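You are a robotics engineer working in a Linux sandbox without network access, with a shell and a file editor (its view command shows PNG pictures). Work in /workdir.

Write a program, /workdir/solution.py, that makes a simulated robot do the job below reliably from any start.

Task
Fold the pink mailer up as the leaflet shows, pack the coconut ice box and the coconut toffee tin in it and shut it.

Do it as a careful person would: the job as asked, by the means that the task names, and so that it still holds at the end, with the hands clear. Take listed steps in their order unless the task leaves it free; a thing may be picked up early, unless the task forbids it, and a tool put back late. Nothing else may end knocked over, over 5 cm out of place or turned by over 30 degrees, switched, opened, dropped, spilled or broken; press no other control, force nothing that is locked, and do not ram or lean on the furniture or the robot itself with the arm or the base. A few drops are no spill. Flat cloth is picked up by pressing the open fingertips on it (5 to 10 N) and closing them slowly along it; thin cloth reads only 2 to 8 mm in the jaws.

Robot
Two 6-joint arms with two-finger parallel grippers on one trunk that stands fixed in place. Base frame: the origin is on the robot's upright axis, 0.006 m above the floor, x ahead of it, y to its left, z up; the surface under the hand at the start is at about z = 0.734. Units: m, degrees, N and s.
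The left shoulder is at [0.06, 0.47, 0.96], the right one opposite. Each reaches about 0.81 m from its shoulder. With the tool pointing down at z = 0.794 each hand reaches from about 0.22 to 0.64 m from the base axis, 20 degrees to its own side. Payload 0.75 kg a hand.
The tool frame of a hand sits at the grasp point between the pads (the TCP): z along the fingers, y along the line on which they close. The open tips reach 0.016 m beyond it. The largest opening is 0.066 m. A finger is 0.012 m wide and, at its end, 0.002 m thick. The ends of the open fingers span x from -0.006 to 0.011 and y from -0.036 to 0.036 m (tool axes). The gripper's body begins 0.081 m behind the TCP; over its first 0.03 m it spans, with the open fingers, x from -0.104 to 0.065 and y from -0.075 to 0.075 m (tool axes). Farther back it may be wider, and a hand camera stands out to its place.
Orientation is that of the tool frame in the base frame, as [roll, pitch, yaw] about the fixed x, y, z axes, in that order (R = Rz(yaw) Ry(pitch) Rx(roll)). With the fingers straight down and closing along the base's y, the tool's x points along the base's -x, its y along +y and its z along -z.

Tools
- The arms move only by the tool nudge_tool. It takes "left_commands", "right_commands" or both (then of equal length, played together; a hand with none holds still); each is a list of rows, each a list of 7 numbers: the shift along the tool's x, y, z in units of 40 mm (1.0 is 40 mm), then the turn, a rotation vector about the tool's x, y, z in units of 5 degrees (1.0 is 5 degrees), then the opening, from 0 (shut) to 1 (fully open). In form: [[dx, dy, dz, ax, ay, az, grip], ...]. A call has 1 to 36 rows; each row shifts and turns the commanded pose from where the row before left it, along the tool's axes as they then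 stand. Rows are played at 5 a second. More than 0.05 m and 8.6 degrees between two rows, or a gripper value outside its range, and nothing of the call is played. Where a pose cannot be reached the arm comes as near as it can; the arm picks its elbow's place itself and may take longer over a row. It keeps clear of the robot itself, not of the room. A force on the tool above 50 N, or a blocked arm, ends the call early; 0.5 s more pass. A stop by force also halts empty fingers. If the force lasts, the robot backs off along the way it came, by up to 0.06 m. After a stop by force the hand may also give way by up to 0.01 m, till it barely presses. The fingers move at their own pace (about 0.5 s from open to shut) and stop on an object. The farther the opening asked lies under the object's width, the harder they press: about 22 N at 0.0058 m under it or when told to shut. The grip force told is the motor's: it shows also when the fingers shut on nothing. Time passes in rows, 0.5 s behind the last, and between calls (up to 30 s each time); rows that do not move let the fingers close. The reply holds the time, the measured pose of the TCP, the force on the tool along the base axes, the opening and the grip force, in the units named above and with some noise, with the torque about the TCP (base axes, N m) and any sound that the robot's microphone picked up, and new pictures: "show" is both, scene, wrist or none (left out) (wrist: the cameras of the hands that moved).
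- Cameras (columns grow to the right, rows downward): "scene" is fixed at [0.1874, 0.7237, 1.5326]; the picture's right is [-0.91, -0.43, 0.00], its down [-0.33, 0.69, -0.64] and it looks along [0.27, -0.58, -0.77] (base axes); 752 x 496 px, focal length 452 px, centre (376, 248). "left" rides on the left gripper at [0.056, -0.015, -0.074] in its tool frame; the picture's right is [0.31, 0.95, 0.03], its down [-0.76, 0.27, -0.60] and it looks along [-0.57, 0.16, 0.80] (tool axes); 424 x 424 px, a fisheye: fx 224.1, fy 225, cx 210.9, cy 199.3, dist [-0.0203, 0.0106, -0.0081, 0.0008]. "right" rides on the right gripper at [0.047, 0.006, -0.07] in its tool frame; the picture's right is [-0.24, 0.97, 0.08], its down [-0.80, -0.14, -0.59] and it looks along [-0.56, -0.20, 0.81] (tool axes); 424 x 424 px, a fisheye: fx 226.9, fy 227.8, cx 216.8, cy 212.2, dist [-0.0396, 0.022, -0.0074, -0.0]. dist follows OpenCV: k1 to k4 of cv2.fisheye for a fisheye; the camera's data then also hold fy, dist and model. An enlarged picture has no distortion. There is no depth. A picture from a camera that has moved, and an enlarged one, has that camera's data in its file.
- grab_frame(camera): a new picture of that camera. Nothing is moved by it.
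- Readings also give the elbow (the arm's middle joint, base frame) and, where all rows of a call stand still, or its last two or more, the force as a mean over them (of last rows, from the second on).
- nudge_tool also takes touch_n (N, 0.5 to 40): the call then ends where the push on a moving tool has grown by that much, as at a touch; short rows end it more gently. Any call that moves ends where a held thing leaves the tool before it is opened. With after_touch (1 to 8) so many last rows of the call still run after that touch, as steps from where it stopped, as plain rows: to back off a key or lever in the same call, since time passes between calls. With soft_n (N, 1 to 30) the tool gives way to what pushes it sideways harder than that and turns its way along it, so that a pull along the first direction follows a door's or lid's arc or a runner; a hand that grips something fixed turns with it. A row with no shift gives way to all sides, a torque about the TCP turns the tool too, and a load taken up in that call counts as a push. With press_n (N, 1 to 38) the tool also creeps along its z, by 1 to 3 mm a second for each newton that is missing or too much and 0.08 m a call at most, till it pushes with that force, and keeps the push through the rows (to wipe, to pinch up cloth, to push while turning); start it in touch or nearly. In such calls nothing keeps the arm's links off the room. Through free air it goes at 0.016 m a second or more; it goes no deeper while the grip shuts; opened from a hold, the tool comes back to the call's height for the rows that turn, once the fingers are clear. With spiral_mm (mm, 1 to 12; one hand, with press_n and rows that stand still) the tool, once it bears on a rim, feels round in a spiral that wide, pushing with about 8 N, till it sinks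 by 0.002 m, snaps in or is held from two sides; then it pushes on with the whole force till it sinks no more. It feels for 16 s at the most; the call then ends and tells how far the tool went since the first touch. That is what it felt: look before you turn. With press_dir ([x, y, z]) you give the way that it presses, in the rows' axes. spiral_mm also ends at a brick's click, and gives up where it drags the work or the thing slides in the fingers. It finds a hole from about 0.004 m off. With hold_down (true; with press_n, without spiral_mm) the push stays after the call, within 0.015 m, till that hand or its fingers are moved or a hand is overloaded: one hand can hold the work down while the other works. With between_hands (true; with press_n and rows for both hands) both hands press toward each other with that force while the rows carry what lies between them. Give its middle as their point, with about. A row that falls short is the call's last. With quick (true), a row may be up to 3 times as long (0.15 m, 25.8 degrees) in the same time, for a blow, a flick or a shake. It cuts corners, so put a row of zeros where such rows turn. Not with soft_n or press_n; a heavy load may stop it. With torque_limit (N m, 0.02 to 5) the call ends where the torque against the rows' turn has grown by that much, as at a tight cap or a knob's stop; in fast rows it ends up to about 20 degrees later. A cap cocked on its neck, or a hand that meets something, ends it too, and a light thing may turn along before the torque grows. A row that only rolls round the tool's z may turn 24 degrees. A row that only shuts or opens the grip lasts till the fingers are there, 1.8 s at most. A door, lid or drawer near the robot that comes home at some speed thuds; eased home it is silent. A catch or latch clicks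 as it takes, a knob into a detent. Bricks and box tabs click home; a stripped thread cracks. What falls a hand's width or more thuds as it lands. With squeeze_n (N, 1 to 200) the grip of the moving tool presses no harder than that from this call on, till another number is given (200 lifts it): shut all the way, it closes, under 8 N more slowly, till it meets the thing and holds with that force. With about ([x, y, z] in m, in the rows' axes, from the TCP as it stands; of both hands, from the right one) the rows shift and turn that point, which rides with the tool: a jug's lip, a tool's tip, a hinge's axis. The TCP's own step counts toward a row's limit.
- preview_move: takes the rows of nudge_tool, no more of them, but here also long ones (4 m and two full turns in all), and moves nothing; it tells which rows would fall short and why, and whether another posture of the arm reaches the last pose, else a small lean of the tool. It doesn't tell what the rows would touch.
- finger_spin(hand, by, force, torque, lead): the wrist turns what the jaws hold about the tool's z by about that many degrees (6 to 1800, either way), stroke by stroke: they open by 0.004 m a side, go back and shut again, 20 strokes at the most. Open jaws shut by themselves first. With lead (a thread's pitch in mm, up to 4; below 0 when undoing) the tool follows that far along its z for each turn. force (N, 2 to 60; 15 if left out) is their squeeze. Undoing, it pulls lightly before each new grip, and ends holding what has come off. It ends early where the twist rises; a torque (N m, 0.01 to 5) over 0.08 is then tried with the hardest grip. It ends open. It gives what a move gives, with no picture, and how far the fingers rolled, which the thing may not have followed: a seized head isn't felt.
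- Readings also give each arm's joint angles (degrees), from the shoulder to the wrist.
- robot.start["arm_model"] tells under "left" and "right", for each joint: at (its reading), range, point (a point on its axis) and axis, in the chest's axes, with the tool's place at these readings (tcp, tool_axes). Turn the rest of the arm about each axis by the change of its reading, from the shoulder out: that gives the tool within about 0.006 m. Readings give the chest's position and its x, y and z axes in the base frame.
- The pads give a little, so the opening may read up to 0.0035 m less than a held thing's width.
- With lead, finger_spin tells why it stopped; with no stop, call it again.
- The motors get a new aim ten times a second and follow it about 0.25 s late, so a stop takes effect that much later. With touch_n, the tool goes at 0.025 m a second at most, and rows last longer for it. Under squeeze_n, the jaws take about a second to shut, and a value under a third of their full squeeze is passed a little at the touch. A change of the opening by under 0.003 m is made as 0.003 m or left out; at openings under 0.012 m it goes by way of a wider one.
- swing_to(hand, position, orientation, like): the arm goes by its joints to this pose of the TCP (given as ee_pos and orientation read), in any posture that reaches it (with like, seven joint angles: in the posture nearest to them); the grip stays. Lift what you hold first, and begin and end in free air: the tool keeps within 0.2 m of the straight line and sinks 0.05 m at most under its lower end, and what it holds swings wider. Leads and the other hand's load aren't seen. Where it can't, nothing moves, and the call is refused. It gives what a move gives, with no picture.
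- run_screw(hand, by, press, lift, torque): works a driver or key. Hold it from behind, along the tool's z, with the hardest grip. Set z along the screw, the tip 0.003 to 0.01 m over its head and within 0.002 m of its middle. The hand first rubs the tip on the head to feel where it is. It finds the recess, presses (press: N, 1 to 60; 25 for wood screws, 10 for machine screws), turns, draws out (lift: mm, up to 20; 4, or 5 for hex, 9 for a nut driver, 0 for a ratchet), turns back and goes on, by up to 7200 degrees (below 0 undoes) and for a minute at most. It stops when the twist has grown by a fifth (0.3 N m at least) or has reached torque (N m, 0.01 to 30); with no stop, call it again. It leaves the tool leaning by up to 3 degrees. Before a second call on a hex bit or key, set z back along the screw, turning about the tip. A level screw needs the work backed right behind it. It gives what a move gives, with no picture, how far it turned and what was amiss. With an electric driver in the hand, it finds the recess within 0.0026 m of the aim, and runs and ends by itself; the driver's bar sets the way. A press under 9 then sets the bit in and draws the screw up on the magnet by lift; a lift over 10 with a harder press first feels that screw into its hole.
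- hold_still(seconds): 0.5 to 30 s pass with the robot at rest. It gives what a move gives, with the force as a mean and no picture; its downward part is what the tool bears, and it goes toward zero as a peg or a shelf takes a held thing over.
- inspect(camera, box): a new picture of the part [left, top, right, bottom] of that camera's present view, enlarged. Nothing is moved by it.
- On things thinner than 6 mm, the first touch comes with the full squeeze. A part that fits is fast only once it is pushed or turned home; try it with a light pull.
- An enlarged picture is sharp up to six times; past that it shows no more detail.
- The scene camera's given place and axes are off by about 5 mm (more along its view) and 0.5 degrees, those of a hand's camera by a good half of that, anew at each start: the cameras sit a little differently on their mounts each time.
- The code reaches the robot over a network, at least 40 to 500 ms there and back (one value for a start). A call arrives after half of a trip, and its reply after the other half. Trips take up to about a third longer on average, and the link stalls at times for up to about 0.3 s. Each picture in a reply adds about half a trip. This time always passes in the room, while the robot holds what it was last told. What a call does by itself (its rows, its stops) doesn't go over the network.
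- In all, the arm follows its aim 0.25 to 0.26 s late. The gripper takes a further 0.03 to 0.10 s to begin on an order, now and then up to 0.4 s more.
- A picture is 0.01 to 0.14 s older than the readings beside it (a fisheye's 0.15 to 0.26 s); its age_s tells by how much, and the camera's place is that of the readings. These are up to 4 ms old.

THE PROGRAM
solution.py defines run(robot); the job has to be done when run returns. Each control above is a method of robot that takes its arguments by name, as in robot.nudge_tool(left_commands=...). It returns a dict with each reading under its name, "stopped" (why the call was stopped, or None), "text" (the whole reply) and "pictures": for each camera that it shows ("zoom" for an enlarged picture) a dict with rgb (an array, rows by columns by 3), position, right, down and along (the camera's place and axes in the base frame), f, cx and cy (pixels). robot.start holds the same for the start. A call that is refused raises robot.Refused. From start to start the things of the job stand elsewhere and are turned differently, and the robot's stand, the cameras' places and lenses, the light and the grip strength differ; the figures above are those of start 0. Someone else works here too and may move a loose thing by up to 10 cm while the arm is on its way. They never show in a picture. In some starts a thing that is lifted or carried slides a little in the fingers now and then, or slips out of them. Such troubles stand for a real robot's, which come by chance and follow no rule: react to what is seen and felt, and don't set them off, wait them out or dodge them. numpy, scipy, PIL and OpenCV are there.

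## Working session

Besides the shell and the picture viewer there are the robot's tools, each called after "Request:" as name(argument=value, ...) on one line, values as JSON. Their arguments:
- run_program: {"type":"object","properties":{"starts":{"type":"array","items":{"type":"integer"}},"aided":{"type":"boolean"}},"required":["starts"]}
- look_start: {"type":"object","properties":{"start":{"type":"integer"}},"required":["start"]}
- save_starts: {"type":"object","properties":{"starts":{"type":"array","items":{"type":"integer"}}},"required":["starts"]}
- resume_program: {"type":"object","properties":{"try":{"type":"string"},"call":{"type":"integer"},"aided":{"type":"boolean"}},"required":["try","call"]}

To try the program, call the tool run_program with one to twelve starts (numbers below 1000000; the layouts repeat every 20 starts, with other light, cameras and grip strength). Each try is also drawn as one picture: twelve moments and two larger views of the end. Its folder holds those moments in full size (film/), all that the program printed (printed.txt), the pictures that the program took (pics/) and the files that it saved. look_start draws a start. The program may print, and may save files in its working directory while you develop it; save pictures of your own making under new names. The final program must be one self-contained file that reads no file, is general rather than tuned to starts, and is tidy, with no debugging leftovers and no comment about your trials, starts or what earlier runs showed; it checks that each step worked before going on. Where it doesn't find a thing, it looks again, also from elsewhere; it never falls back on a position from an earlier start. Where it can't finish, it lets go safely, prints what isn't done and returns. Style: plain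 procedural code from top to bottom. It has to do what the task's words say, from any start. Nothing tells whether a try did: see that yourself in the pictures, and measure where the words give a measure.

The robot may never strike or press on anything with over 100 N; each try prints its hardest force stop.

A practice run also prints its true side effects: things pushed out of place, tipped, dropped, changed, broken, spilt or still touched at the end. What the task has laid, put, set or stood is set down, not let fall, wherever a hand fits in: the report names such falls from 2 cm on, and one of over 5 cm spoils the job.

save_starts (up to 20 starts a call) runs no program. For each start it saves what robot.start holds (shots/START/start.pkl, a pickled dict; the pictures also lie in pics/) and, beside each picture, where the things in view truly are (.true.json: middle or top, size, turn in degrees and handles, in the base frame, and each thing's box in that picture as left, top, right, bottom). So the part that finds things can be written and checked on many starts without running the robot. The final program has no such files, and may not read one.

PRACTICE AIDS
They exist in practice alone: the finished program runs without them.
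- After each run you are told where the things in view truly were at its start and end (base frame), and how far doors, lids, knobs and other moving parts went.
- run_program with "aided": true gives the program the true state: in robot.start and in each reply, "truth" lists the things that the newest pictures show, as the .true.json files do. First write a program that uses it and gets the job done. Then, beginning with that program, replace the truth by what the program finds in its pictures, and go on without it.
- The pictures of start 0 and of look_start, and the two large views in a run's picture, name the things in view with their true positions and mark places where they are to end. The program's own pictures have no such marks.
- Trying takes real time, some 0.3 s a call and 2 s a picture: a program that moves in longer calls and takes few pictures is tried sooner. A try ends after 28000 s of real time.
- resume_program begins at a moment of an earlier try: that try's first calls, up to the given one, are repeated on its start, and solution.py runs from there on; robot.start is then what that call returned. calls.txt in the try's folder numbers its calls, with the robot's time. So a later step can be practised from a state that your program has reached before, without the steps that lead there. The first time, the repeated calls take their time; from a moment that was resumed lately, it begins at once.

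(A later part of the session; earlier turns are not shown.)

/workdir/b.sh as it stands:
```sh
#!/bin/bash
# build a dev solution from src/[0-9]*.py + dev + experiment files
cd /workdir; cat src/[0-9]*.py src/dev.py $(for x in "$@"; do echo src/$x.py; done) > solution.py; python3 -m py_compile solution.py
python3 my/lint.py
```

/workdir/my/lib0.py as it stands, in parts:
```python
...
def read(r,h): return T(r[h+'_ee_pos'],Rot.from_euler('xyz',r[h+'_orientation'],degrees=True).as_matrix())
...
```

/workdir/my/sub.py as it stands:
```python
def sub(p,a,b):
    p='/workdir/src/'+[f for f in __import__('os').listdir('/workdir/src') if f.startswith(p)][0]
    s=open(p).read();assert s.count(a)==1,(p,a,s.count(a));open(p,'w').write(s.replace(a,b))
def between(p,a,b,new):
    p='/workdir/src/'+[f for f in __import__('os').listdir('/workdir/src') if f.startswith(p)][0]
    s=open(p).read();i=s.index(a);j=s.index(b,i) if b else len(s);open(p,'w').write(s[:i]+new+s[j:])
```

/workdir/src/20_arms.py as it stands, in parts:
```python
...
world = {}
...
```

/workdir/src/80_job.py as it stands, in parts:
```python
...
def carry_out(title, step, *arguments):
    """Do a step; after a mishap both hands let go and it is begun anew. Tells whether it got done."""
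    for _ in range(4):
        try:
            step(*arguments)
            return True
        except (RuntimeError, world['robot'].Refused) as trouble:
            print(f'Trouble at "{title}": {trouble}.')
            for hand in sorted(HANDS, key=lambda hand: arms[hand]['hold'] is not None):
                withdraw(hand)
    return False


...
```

```bash
cd /workdir && cat src/55_look.py src/65_pack.py src/70_shut.py
```

```text
# ---------------------------------------------------------------- looking

SPOTS = np.array([(400, 180), (480, 0), (330, 330), (400, -180)])     # where a hand looks for things; y to its side
VIEWS = np.array([[-20, 0, 110, 45, 30, 70], [-20, 15, 125, 80, 35, 140], [-10, 45, 45, 45, 85, 115],
                  [15, 50, 45, -30, 85, 95], [15, 40, 45, -40, 100, -45], [15, 5, 120, -60, 30, -90],
                  [-15, 50, 40, 40, 90, -125], [-15, 20, 105, 50, 85, -20]], float)
FROM_ABOVE = at((-60, 135, 180), lean(135, 27, 45), JAW)
FROM_FRONT = at((-70, 60, 195), lean(170, 27, 80), JAW)
FROM_SIDE = at((-50, 135, 165), lean(145, 44, 55), JAW)


def spots(hand):
    return [np.array([x, y * SIDES[hand], world['mailer'][2, 3]]) for x, y in SPOTS]


def survey(hand, point):
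    """A picture from high above a point of the table."""
    away = arms[hand]['point'][0] - point
    toward = np.arctan2(away[1], away[0]) / RAD
    axes = lean(toward, np.clip((norm(away[:2]) - 370) / 9, 0, 38), toward - 90)
    view = inv(world['mailer']) @ pose(point + 270 * axes[:, 2] / axes[2, 2], axes), JAW
    go_and_open(hand, view)
    return hand_picture(hand)


def solve_calibration():
    """Joint zeros and camera mounts that make all views agree on where the blank lies; gives what is left over."""
    spread = np.array([1.3, 0.5, 0.6, 3.2, 1.2, 3, 2, 2, 3.5, 0.25, 0.25, 0.25])

    def misfit(x):
        out = []
        for k, arm in enumerate(arms.values()):
            y = x[12 * k:12 * k + 12]
            out.append(y / spread)
            for view in arm['views']:
                camera = forward(arm, view['read'] + y[:6])[0] @ arm['camera'] @ offset(y[6:12])
                out.append(view['weight'] @ twist(np.eye(4), inv(camera) @ level_pose(x[24:]) @ inv(view['blank'])))
        return np.hstack(out)

    x = np.hstack([np.r_[arm['zero'], arm['mount']] for arm in arms.values()]
                  + [world['mailer'][:3, 3], heading(world['mailer'])])
    fit = least_squares(misfit, x, method='lm', xtol=1e-5, ftol=1e-4)
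    for k, arm in enumerate(arms.values()):
        set_calibration(arm, fit.x[12 * k:12 * k + 12])
    world['mailer'] = level_pose(fit.x[24:])
    return fit.fun.std()


def set_calibration(arm, values):
    arm.update(q=arm['q'] + values[:6] - arm['zero'], zero=values[:6], mount=values[6:])


def add_view(hand, picture, guess, reach, turns):
    """Add a view of the flat blank to the calibration, if the blank is found in it."""
    arm = arms[hand]
    blank = search_mailer(picture, guess, {}, reach, turns)
    blank, _, normal_matrix, count, share = fit_mailer(picture, blank, {}, (40, 40, 40, 9, 9, 9), {}, (20, 12, 8, 5, 4))
    if count < 100 or share < 0.6:
        return False
    blank = inv(picture['pose']) @ blank
    turn = blank[:3, :3]
    to_camera = np.block([[turn, skew(blank[:3, 3]) @ turn * RAD], [0 * turn, turn]])
    doubt = to_camera @ inv(normal_matrix) @ to_camera.T + np.diag([0.3, 0.3, 0.3, 0.08, 0.08, 0.08]) ** 2
    arm['views'].append(dict(read=arm['read'], blank=blank, weight=np.linalg.cholesky(inv(doubt)).T,
                             pink_level=picture['pink_level']))
    solve_calibration()
    return True


def find_blank():
    for hand in HANDS:
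        for spot in spots(hand):
            if add_view(hand, survey(hand, spot), pose(spot), 250, range(-180, 180, 6)):
                return
        park(hand)
    raise RuntimeError('the flat mailer is not to be seen')


def calibrate():
    """Find the flat mailer, and from many views of it how far each joint is from its reading."""
    for arm in arms.values():
        arm.update(views=[], pink_level=None)
        set_calibration(arm, np.zeros(12))
    world['mailer'] = pose((0, 0, ROUGH_TABLE))
    find_blank()
    for hand in sorted(HANDS, key=lambda hand: not arms[hand]['views']):
        arm = arms[hand]
        if not arm['views']:
            add_view(hand, survey(hand, world['mailer'][:3, 3]), world['mailer'], 70, range(-15, 16, 5))
        middle = apply(world['mailer'], (60, 0, 0)) - arm['point'][0]
        waist = min(np.arctan2(abs(middle[1]), middle[0]) / RAD, 54)
        for view in VIEWS:
            swing(hand, view + (waist, 0, 0, 0, 0, 0))
            add_view(hand, hand_picture(hand), world['mailer'], 50, range(-15, 16, 5))
        swing(hand, PARK)
        check(len(arm['views']) >= 6, f'the {hand} camera saw too little of the mailer')
        arm['pink_level'] = np.median([view['pink_level'] for view in arm['views']])
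    check(solve_calibration() < 1.8, 'the views of the mailer disagree')


def locate(name):
    """Find the tray or a sweet: first where it was last seen, then all over the table."""
    known = [world[thing]['top'] for thing in (name, 'tray') if thing in world]
    for spot in known + spots('right'):
        spot = np.r_[spot[:2], world['mailer'][2, 3] + (TRAY_RIM if name == 'tray' else TRAY_FLOOR + SWEET_HEIGHT)]
        thing = find_thing(survey('right', spot), name, spot, 220)
        if thing and thing['shown'] < 0.85:
            thing = find_thing(survey('right', thing['top']), name, thing['top'], 60)
        if thing:
            world[name] = thing
            return
    raise RuntimeError(f'the {name} is not to be seen')


def look(hand, *loose, view=FROM_ABOVE):
    """Measure where the mailer lies and give its folds; `loose` panels may be far from where they are expected."""
    for attempt in range(5):
        go_and_open(hand, sided(hand, shifted(view, z=20 * attempt)))
        mailer, folds, count, share = track_mailer(hand_picture(hand), world['mailer'], world['folds'], loose)
        if count > 60 and share > (0.6 if attempt else 0.75):
            moved, world['mailer'] = distance_to(mailer), mailer
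            if moved < 45:
                return folds
        else:
            loose = [name for name in list(PANELS)[1:] if OTHER[hand] not in name]
    raise RuntimeError('the mailer does not look as expected')


def glance(hand):
    """Correct the mailer's place by what a hand's camera sees from where it is; tells whether it saw enough."""
    picture, expected, folds = hand_picture(hand), world['mailer'], world['folds']
    fits = [fit_mailer(picture, guess, folds, (6, 6, 0, 0, 0, 3), dict.fromkeys(folds, 5), (20, 14, 9, 6, 4))
            for guess in (expected, search_mailer(picture, expected, folds, 28, range(-12, 13, 3)))]
    mailer, _, _, count, share = max(fits, key=lambda fit: fit[3] * fit[4] - 0.1 * distance_to(fit[0]))
    if count > 25 and share > 0.5:
        world['mailer'] = mailer
    return world['mailer'] is mailer


# ---------------------------------------------------------------- packing

def packing_route(name, toward, tilt):
    """Waypoints from the grip on a sweet, round the lid's wing, to its place on the mailer's floor."""
    sweet, into_mailer = world[name], inv(world['mailer'])
    top = apply(into_mailer, sweet['top'])
    grip = at(top - (0, 0, 10), lean(toward, tilt, toward - 90))
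    s = 1 if name == 'ice box' else -1
    outer_edge = sum(world[each]['width'] for each in SWEETS) / 2 + 7
    slant = 0.7 * outer_edge - 28                   # keeps the outer finger off the side wall
    point = (2, outer_edge - sweet['width'], BOARD) + rot((1, 0, 0), slant) @ (0, sweet['width'] / 2, 9)
    point[1] = s * point[1] - 1.5
    level, slanted = [side_axes(angle, min(abs(tilt), 28)) @ rot_z(0 if tilt > 0 else 180) for angle in (0, -slant * s)]
    clear = np.array([0.6 * top[0], min(top[1], -290), 68])
    return [grip, shifted(grip, z=30), shifted(grip, *0.5 * (clear - top)[:2], 45), at(clear, lean(0, 0, 150)),
            at((-20, -230, 60), level), at((-20, -150, 60), level), at((-20, -150, 110), level),
            at((-20, 12 * s, 110), level), at((0, 18 * s, 80), level), at(point + (0, -s, 14), slanted),
            at(point, slanted)]


def choose_grip(name):
    """The least awkward way to take a sweet: how awkward, the azimuth that the wrist leans toward, and its tilt."""
    sweet, options = world[name], []
    other = world[SWEETS[1 - SWEETS.index(name)]]
    rim = folded(world['folds'])[:, 0]
    lid = apply(world['mailer'], rim[rim[:, 2] > 70][::2])
    turn = sweet['turn'] - heading(world['mailer'])
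    for tilt in (-16, 28, 40):
        placing = best_posture('right', packing_route(name, 0, tilt)[4:])[1]
        for toward in range(0, 360, 30) if name == 'toffee tin' else (turn, turn + 180):
            route = packing_route(name, toward, tilt)
            fingers = apply(world['mailer'] @ route[0][0], [(3, 36, TIP), (3, -36, TIP)])
            space = norm(other['outline'][:, None, :2] - fingers[:, :2], axis=2).min()
            taking = best_posture('right', [shifted(route[0], z=70), *route[:5]], lid)[1]
            options.append((taking + placing + 0.08 * abs(tilt) + 0.5 * max(22 - space, 0), toward, tilt))
    return min(options)


def hover_over(name):
    """Bring the right hand over a sweet and measure the sweet from there; gives the route for packing it."""
    for _ in range(4):
        _, toward, tilt = choose_grip(name)
        route, expected = packing_route(name, toward, tilt), world[name]
        approach('right', shifted(route[0], z=165), *route[:5])
        move('right', shifted(opened(route[0], JAW), z=70), step=25)
        on_tray = outside('tray', expected['top']) < 0
        near = np.r_[expected['top'][:2], world['mailer'][2, 3] + SWEET_HEIGHT + on_tray * TRAY_FLOOR]
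        sweet = find_thing(hand_picture('right'), name, near, 110)
        check(sweet, f'the {name} is no longer where it was')
        world[name], turned = sweet, (sweet['turn'] - expected['turn'] + 90) % 180 - 90
        if norm(sweet['top'] - near) < 20 and abs(turned) < 10:
            return packing_route(name, toward + turned, tilt)
        move('right', shifted(here('right'), z=95), step=25)
    raise RuntimeError(f'the {name} does not stay in place')


def grip_sweet(name, route):
    wide = opened(route[0], min(world[name]['width'] + 12, JAW))
    move('right', shifted(wide, z=22))
    move('right', wide, step=5)
    check(missed('right', wide)[2] < 5, f'a finger landed on the {name}')
    move('right', route[0], route[0], squeeze_n=12)
    move('right', route[1], step=8)
    check(abs(arms['right']['width'] - world[name]['width']) < 7, f'the {name} is not in the jaws')


def loosen():
    loose = opened(here('right'), arms['right']['width'] + 8)
    move('right', loose, loose, loose)
    return loose


def lower_sweet(name, route):
    """Lower a sweet from above the mailer onto its floor."""
    for attempt in range(3):
        check(glance('right'), 'the mailer is no longer where it was')
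        move('right', *route[8:10], step=8)
        if norm(missed('right', route[9])) < 6:
            move('right', route[10], step=3)
            if missed('right', route[10])[2] < 6 + 3 * attempt:
                return
        move('right', route[9], route[8], route[7], step=8)
    raise RuntimeError(f'the {name} does not reach the floor')


def move_sweet(name):
    """Carry a sweet into the mailer; it is taken back if the way is blocked."""
    route = hover_over(name)
    grip_sweet(name, route)
    try:
        for first, last in ((2, 6), (6, 8)):
            move('right', *route[first:last], step=18)
            check(norm(missed('right', route[last - 1])) < 12, f'the {name} met something on its way')
            check(arms['right']['width'] > 30, f'the {name} slipped out of the jaws')
        lower_sweet(name, route)
    except RuntimeError:
        if arms['right']['width'] > 30:
            nearest = min(range(1, 9), key=lambda k: norm(missed('right', route[k])))
            move('right', *route[nearest:0:-1])
            move('right', route[0], step=4)
            loosen()
        raise
    loose = loosen()
    world[name]['top'] = apply(world['mailer'], loose[0][:3, 3])
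    move('right', shifted(loose, v=-0.2 * loose[0][1, 3], z=25), step=8)
    move('right', *[opened(waypoint, loose[1]) for waypoint in route[-3:-5:-1]], step=12)
    move('right', shifted(opened(here('right'), JAW), u=-20, v=-100, z=40), step=25, squeeze_n=200)


# ---------------------------------------------------------------- shutting

def tuck_grip(side, angle, gap=0.0, v=46):
    flat = at((256, v, BOARD / 2), lean(90, 90, 90), gap)
    return sided(side, carried(flat, 'tuck', {'back': 89, 'tuck': angle}))


def crease_tuck(side):
    bend = [tuck_grip(side, angle) for angle in (0, 20, 40, 60, 80, 100, 118)]
    approach(side, tuck_grip(side, 0, 50, 150), *bend)
    move(side, tuck_grip(side, 0, 50, 80), step=25)
    move(side, tuck_grip(side, 0, 50), bend[0], step=10)
    move(side, *bend, step=6)
    move(side, *bend[:3:-1], tuck_grip(side, 62), step=6)
    move(side, tuck_grip(side, 62, 20), tuck_grip(side, 62, 20), tuck_grip(side, 62, 20, 170), step=20)


def wing_push(side, angle):
    """One fingertip on the outside of the wing, the other finger behind the lid."""
    point = on('left wing', (173, 116, 0), {'back': 90, 'left wing': angle})
    behind = np.interp(angle, (118, 145), (78, 58.5))
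    return sided(side, at(point, lean(90, 80, 0), max(behind - point[0], 0), -1))


def fold_wing(side):
    """Fold a wing just so far that it springs back square; leaning inward, it would land on a sweet."""
    sweep = [wing_push(side, angle) for angle in np.linspace(-20, 157, 12)]
    start, out = shifted(sweep[0], u=25), 80 * SIDES[side]
    approach(side, shifted(start, v=out, z=20), *sweep[::4])
    move(side, start, step=25)
    move(side, *sweep[:6], step=7)
    move(side, *sweep[6:], step=7)
    wait(5)
    move(side, *sweep[:6:-1], shifted(sweep[7], u=8, v=out, z=20), step=12)


def wall_top(side, z=67):
    return sided(side, at((0, 81, z), side_axes(38, 0)))


def pin_box(side):
    approach(side, shifted(wall_top(side, 110), v=70 * SIDES[side]), wall_top(side))
    move(side, wall_top(side, 77))
    move(side, wall_top(side, 66), step=3)
    play({side: pressing(side, (0, 0, -10), 0)})


def unpin_box(side):
    move(side, wall_top(side), wall_top(side, 80), shifted(wall_top(side, 120), v=90 * SIDES[side]))


def roof(lid, tuck, reach, forward, slack=0.0):
    """One fingertip on the outside of the tuck flap, the other finger on the back of the lid."""
    point = on('tuck', (229.7 + reach, 0, 0), {'back': 90, 'lid': lid, 'tuck': tuck})
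    gap = (reach * sin(tuck) + 1.5 - 1.5 * cos(tuck)) / cos(lid - forward)
    return at(point, lean(180, forward, 0), gap + slack, -1)


def lid_top(lid, forward):
    return at(on('lid', (202, 0, 0), {'back': 90, 'lid': lid}), lean(180, forward, 0), JAW, 1)


def shut_lid(hand, lid):
    """Pinch the tuck flap toward the lid, lead it in behind the front wall and press the lid home."""
    down = [roof(lid, tuck, reach, 0.55 * lid, slack) for tuck, reach, slack in
            ((40, 52, 30), (70, 44, 23), (90, 42, 22), (108, 42, 20), (108, 42, 2))]
    over = [roof(*key) for key in ((10, 109, 41, 5), (20, 112, 40, 10), (30, 116, 39, 16), (40, 121, 38, 22),
                                   (55, 127, 37, 33), (71, 121, 32, 41)) if key[0] > lid]
    home = [lid_top(70, 25), lid_top(80, 25), lid_top(91, 20)]
    approach(hand, shifted(down[0], u=-30, v=110 * SIDES[hand], z=25), *down, *over, *home)
    move(hand, shifted(down[0], z=15), step=25)
    move(hand, *down, step=7)
    move(hand, *over[:-1], step=7)
    move(hand, over[-1], step=5)
    check(missed(hand, over[-1])[2] < 8, 'the tuck flap does not go in')
    move(hand, *home, step=5)
    play({hand: pressing(hand, (0, 0, -10), JAW)})
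    wait(10)
    short = missed(hand, home[-1])[2]
    move(hand, home[-1], shifted(home[-1], z=15), step=3)
    move(hand, shifted(home[-1], z=70), shifted(home[-1], v=150 * SIDES[hand], z=90), step=25)
    check(short < 1.5, 'the lid does not go home')
```

```bash
cd /workdir && python3 - <<'E'
exec(open('/workdir/my/sub.py').read())
sub('80',"        except (RuntimeError, world['robot'].Refused) as trouble:","        except (RuntimeError, ValueError, cv2.error, world['robot'].Refused) as trouble:")
E
./b.sh; cat src/40_vision.py
```

```text
# ---------------------------------------------------------------- pictures

def told_camera(picture):
    return pose(1000 * np.array(picture['position']), squared_up([picture[k] for k in ('right', 'down', 'along')]))


def project(picture, points):
    """Pixels of points given in the camera's axes."""
    centre = [picture['cx'], picture['cy']]
    if 'dist' not in picture:
        return points[..., :2] / np.maximum(points[..., 2:], 1) * picture['f'] + centre
    r = norm(points[..., :2], axis=-1, keepdims=True) + 1e-9
    angle = np.arctan2(r, points[..., 2:])
    bent = angle * np.polyval([*picture['dist'][::-1], 1], np.minimum(angle, 1.3) ** 2)
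    return points[..., :2] / r * bent * [picture['f'], picture['fy']] + centre


def seen(picture, points):
    return project(picture, apply(inv(picture['pose']), points))


def sample(image, pixels):
    return cv2.remap(image, np.float32(pixels[..., 0]), np.float32(pixels[..., 1]), cv2.INTER_LINEAR)


def develop(picture, camera, gap, pink_level):
    """Add maps of the things' colours and their votes: +1 for that colour, -1 for another, 0 where unseen."""
    smooth = cv2.GaussianBlur(picture['rgb'].astype(np.float32), (0, 0), 0.8)
    red, green, blue = np.log(smooth + 8).transpose(2, 0, 1)
    clear = np.zeros(red.shape, np.uint8)
    cv2.fillConvexPoly(clear, cv2.convexHull(cv2.findNonZero(np.uint8(cv2.blur(smooth.max(2), (5, 5)) > 14))), 1)
    for s in (1, -1):
        finger = np.array([(3 + k * half, s * (gap / 2 + out), TIP - back) for back, half, thick in FINGER
                           for k in (1, -1) for out in (0, thick)])
        finger = np.vstack([np.linspace(corner, finger, 4).reshape(-1, 3) for corner in finger])
        cv2.fillConvexPoly(clear, cv2.convexHull(np.int32(project(picture, apply(inv(camera), finger)))), 0)
    clear = np.float32(cv2.erode(clear, np.ones((7, 7))))
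    light = smooth.max(2) / np.percentile(smooth.max(2), 75)
    pink = 0.6 * red + blue - 1.6 * green
    level = np.percentile(pink[light * clear > 0.4], 97) if pink_level is None else pink_level
    pale = np.minimum(green, blue)
    maps = dict(pink=pink - level + 0.14, teal=(green - red - np.abs(blue - green) / 2 - 0.25) / 2.5,
                pale=(pale - np.percentile(pale, 99.8) + 0.4) / 5, dark=-np.log(light + 0.55) / 3)
    votes = {name: np.float32(np.clip(image / 0.06, -1, 1) * clear) for name, image in maps.items()}
    open_view = np.float32(clear * ((light > 0.33) | (cv2.blur(votes['pink'], (5, 5)) > 0)))
    votes['pink'] *= open_view
    picture.update(maps={name: np.float32(image) for name, image in maps.items()}, votes=votes, pink_level=level,
                   light=np.float32(light), usable=dict(pink=open_view, teal=clear, pale=clear, dark=clear))


def hand_picture(hand):
    """A picture from a hand's camera, with that camera's true pose."""
    arm = arms[hand]
    wait(0.5)
    picture = world['robot'].grab_frame(camera=hand)['pictures'][hand]
    camera = arm['camera'] @ offset(arm['mount'])
    picture['pose'] = true_tool(hand) @ camera
    develop(picture, camera, arm['width'], arm['pink_level'])
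    return picture


def search(picture, colour, frame, pieces, reach, turns, step):
    """The level pose round `frame` at which an outline parts this colour best from the rest."""
    pieces = pieces[::len(pieces) // 90 + 1]
    points, eye = pieces.mean(1), apply(inv(frame), picture['pose'][:3, 3])
    outward = 0.8 * step * unit(np.cross(pieces[:, 1] - pieces[:, 0], points - eye) * (1, 1, 0))
    probes, signs = np.vstack([points - outward, points + outward]), np.repeat((1, -1), len(points))
    steps = step * np.arange(-(reach // step), reach // step + 1)
    shifts, options = np.stack(np.meshgrid(steps, steps, 0), -1).reshape(-1, 3), []
    for turn in turns:
        turned = frame @ level_pose((0, 0, 0, turn))
        votes = sample(picture['votes'][colour], seen(picture, apply(turned, probes) + shifts[:, None]))
        score = (votes * signs).mean(1) - 0.03 * norm(shifts, axis=1) / reach - 1e-4 * abs(turn)
        options.append((score.max(), pose(shifts[score.argmax()]) @ turned))
    return max(options, key=lambda option: option[0])[1]


def on_screen(picture, pieces):
    """The middles of an outline's pieces in the picture, and their outward normals."""
    ends = seen(picture, pieces)
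    return ends.mean(1), unit(ends[:, 1] - ends[:, 0])[:, ::-1] * (1, -1)


def colour_edges(picture, colour, pixels, normals, reach):
    """Along each normal, where the colour ends: the distances, and which of them were found."""
    steps = np.arange(-reach - 3, reach + 3.01, 0.5)
    lines = pixels[:, None] + steps[None, :, None] * normals[:, None]
    kernel = np.r_[-6:7] * np.exp(-np.r_[-6:7] ** 2 / 12)
    values = sample(picture['maps'][colour], lines)
    drop = -cv2.filter2D(values, -1, kernel[None] / kernel[7:].sum())[:, 6:-6]
    fair = (sample(picture['usable'][colour], lines[:, 12:]) > 0.9) & (values[:, :-12] > -0.04)
    i, best = np.arange(len(pixels)), np.argmax(drop * fair, 1)
    k = np.clip(best, 1, drop.shape[1] - 2)
    before, peak, after = drop[i, k - 1], drop[i, k], drop[i, k + 1]
    found = (peak > 0.07) & fair[i, k] & (k == best) & (peak >= before) & (peak >= after)
    light = sample(picture['light'], lines) + 0.05
    glare = 0.8 * np.log(light[i, k + 12] / light[i, k])        # blur moves a change of colour to the darker side
    return steps[6:-6][k] + 0.25 * (before - after) / np.minimum(before + after - 2 * peak, -1e-6) + glare, found


def fit_outline(picture, colour, outline, spread, reaches):
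    """Vary a shape within `spread` until its outline lies on the colour's edges.

    outline(x) picks the pieces that show at x and gives a function for their places. The result is x,
    the fit's normal matrix, the number of pieces that lie on an edge and their share of those in view.
    """
    x, free = np.zeros(len(spread)), np.eye(len(spread))[np.flatnonzero(spread)]
    for reach in reaches:
        pieces = outline(x)
        pixels, normals = on_screen(picture, pieces(x))
        if len(pixels) < 15:
            return x, None, 0, 0
        distance, found = colour_edges(picture, colour, pixels, normals, reach)
        edges, usual = pixels + distance[:, None] * normals, max(reach / 6, 0.7)

        def misfit(y):
            across = ((on_screen(picture, pieces(y @ free))[0] - edges) * normals).sum(1)[found] / usual
            return np.r_[usual * np.sign(across) * np.sqrt(np.log1p(across ** 2)), y / (free @ spread)]

        fit = least_squares(misfit, free @ x, x_scale=free @ spread, max_nfev=15, ftol=1e-3)
        x = fit.x @ free
    count = (np.abs(fit.fun[:found.sum()]) < 0.85).sum()
    in_view = sample(picture['usable'][colour], (pixels + 3 * normals)[None]) > 0.9
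    return x, fit.jac.T @ fit.jac, count, count / max(in_view.sum(), 1)


def silhouette(picture, mailer, folds, zoom):
    """The mailer's mask in a picture, and the rims of the faces that it shows, clockwise as seen."""
    eye = apply(inv(mailer), picture['pose'][:3, 3])
    inside = np.array([(eye - m[:3, 3]) @ m[:3, 2] > BOARD / 2 for m in panel_poses(folds).values()])
    rims = np.where(inside[RIM_PANEL, None, None], RIM + (0, 0, BOARD), RIM[:, ::-1] + (0, 0, 0.7))
    corners = np.int32(16 * zoom * seen(picture, apply(mailer, folded(folds, rims)[:, 0])))
    mask = np.zeros(zoom * np.array(picture['rgb'].shape[:2]), np.uint8)
    for panel in range(len(PANELS)):
        cv2.fillPoly(mask, [corners[RIM_PANEL == panel]], 1, shift=4)
    return mask, rims


def mailer_outline(picture, mailer, folds):
    """The pieces of the blank that make the mailer's outline in a picture, and their panels."""
    mask, rims = silhouette(picture, mailer, folds, 3)
    pixels, normals = on_screen(picture, apply(mailer, folded(folds, rims)))
    across = sample(mask, 3 * (pixels[:, None] + np.array([[-2.5], [0.7], [2], [4]]) * normals[:, None]))
    outer = (across == (1, 0, 0, 0)).all(1)
    return rims[outer], RIM_PANEL[outer]


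def search_mailer(picture, mailer, folds, reach, turns, height=70):
    pieces = folded(folds, *mailer_outline(picture, mailer, folds))
    pieces = pieces[pieces[:, 0, 2] < height]
    return search(picture, 'pink', mailer, pieces, reach, turns, 7) if len(pieces) > 15 else mailer


def search_fold(picture, mailer, folds, panel):
    """The angle of a panel that explains the picture best; the expected one where that does not tell."""
    def score(angle):
        mask = silhouette(picture, mailer, {**folds, panel: angle}, 1)[0]
        return (picture['votes']['pink'] * mask).sum() - 1.5 * abs(angle - folds.get(panel, 0))

    return max([folds.get(panel, 0), *range(0, 131, 5 if panel in ('back', 'lid') else 10)], key=score)


def fit_mailer(picture, mailer, folds, spread, slack, reaches):
    """Fit the mailer's pose within `spread` and its folds within `slack`; then as fit_outline."""
    def state(x):
        changes = dict(zip(slack, x[6:]))
        return mailer @ offset(x), {name: folds.get(name, 0) + changes.get(name, 0) for name in PANELS}

    def outline(x):
        pieces = mailer_outline(picture, *state(x))
        return lambda y: apply(state(y)[0], folded(state(y)[1], *pieces))

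    x, *quality = fit_outline(picture, 'pink', outline, np.r_[spread, list(slack.values())], reaches)
    return (*state(x), *quality)


def track_mailer(picture, mailer, folds, loose):
    """The mailer's pose and folds in a picture, how many pieces of its outline bear them out, and their share."""
    fits, loose = [], [*loose] if folds.get('left outer') else ['back', *loose]
    for height in (70, 300):
        found, angles = search_mailer(picture, mailer, folds, 125, range(-20, 21, 5), height), dict(folds)
        for panel in loose + loose if len(loose) > 1 else loose:        # twice, as they hang on each other
            angles[panel] = search_fold(picture, found, angles, panel)
        slack = {name: 15 if 'ear' in name else 5 if name in loose or folds.get(name) else 1.5
                 for name in list(PANELS)[1:]}
        found, angles, _, count, share = fit_mailer(picture, found, angles, (50, 50, 0, 1, 1, 30), slack, (12, 8, 5, 3))
        fits.append((level_pose((*found[:3, 3], heading(found))), angles, count, share))
        if share > 0.85:
            break
    return max(fits, key=lambda fit: fit[2] * fit[3])


def rounded(length, width, radius):
    """The clockwise outline of a rectangle with round corners."""
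    return in_pieces([np.array(corner) * (length / 2 - radius, width / 2 - radius) + (radius * cos(a), radius * sin(a))
                      for k, corner in enumerate(((1, 1), (1, -1), (-1, -1), (-1, 1)))
                      for a in (np.arange(85, 0, -10) if radius else np.zeros(1)) - 90 * k], 5)


# colour, outline of the top, how far that colour runs down the sides, usual width, turns that look different
SHAPES = {'ice box': ('teal', rounded(90, 48, 0), 19, 48, range(0, 180, 9)),
          'toffee tin': ('pale', rounded(51, 51, 25.5), 0, 55.5, [0]),
          'tray': ('dark', rounded(200, 150, 18), 5, 150, range(0, 180, 9))}


def find_thing(picture, name, near, reach):
    """Look for a sweet or the tray, with its top at the height of `near` and within `reach` of it."""
    colour, top, depth, width, turns = SHAPES[name]
    frame = search(picture, colour, pose(near), top - (0, 0, depth / 2), reach, turns, 5 + width // 25)

    def sized(pieces, x):
        return apply(frame @ offset(x), pieces * (1 + x[6] + x[7], 1 + x[6], 1))

    def outline(x):
        eye = apply(inv(frame @ offset(x)), picture['pose'][:3, 3])
        side_shows = np.cross(top[:, 1] - top[:, 0], eye - top[:, 0])[:, 2] > 0
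        return lambda y: sized(top - side_shows[:, None, None] * (0, 0, depth), y)

    oblong = len(turns) > 1
    spread = np.array([20, 20, 0, 0, 0, 20 * oblong, 0.1, 0.1 * oblong])
    x, _, count, share = fit_outline(picture, colour, outline, spread, (12, 8, 5, 3))
    if count < 0.55 * len(top) or share < 0.65 or np.abs(x[6:]).max() > 0.18:
        return None
    return dict(top=apply(frame, x[:3]), turn=heading(frame @ offset(x)), width=width * (1 + x[6]),
                outline=sized(top[:, 0], x), shown=count / len(top))
```

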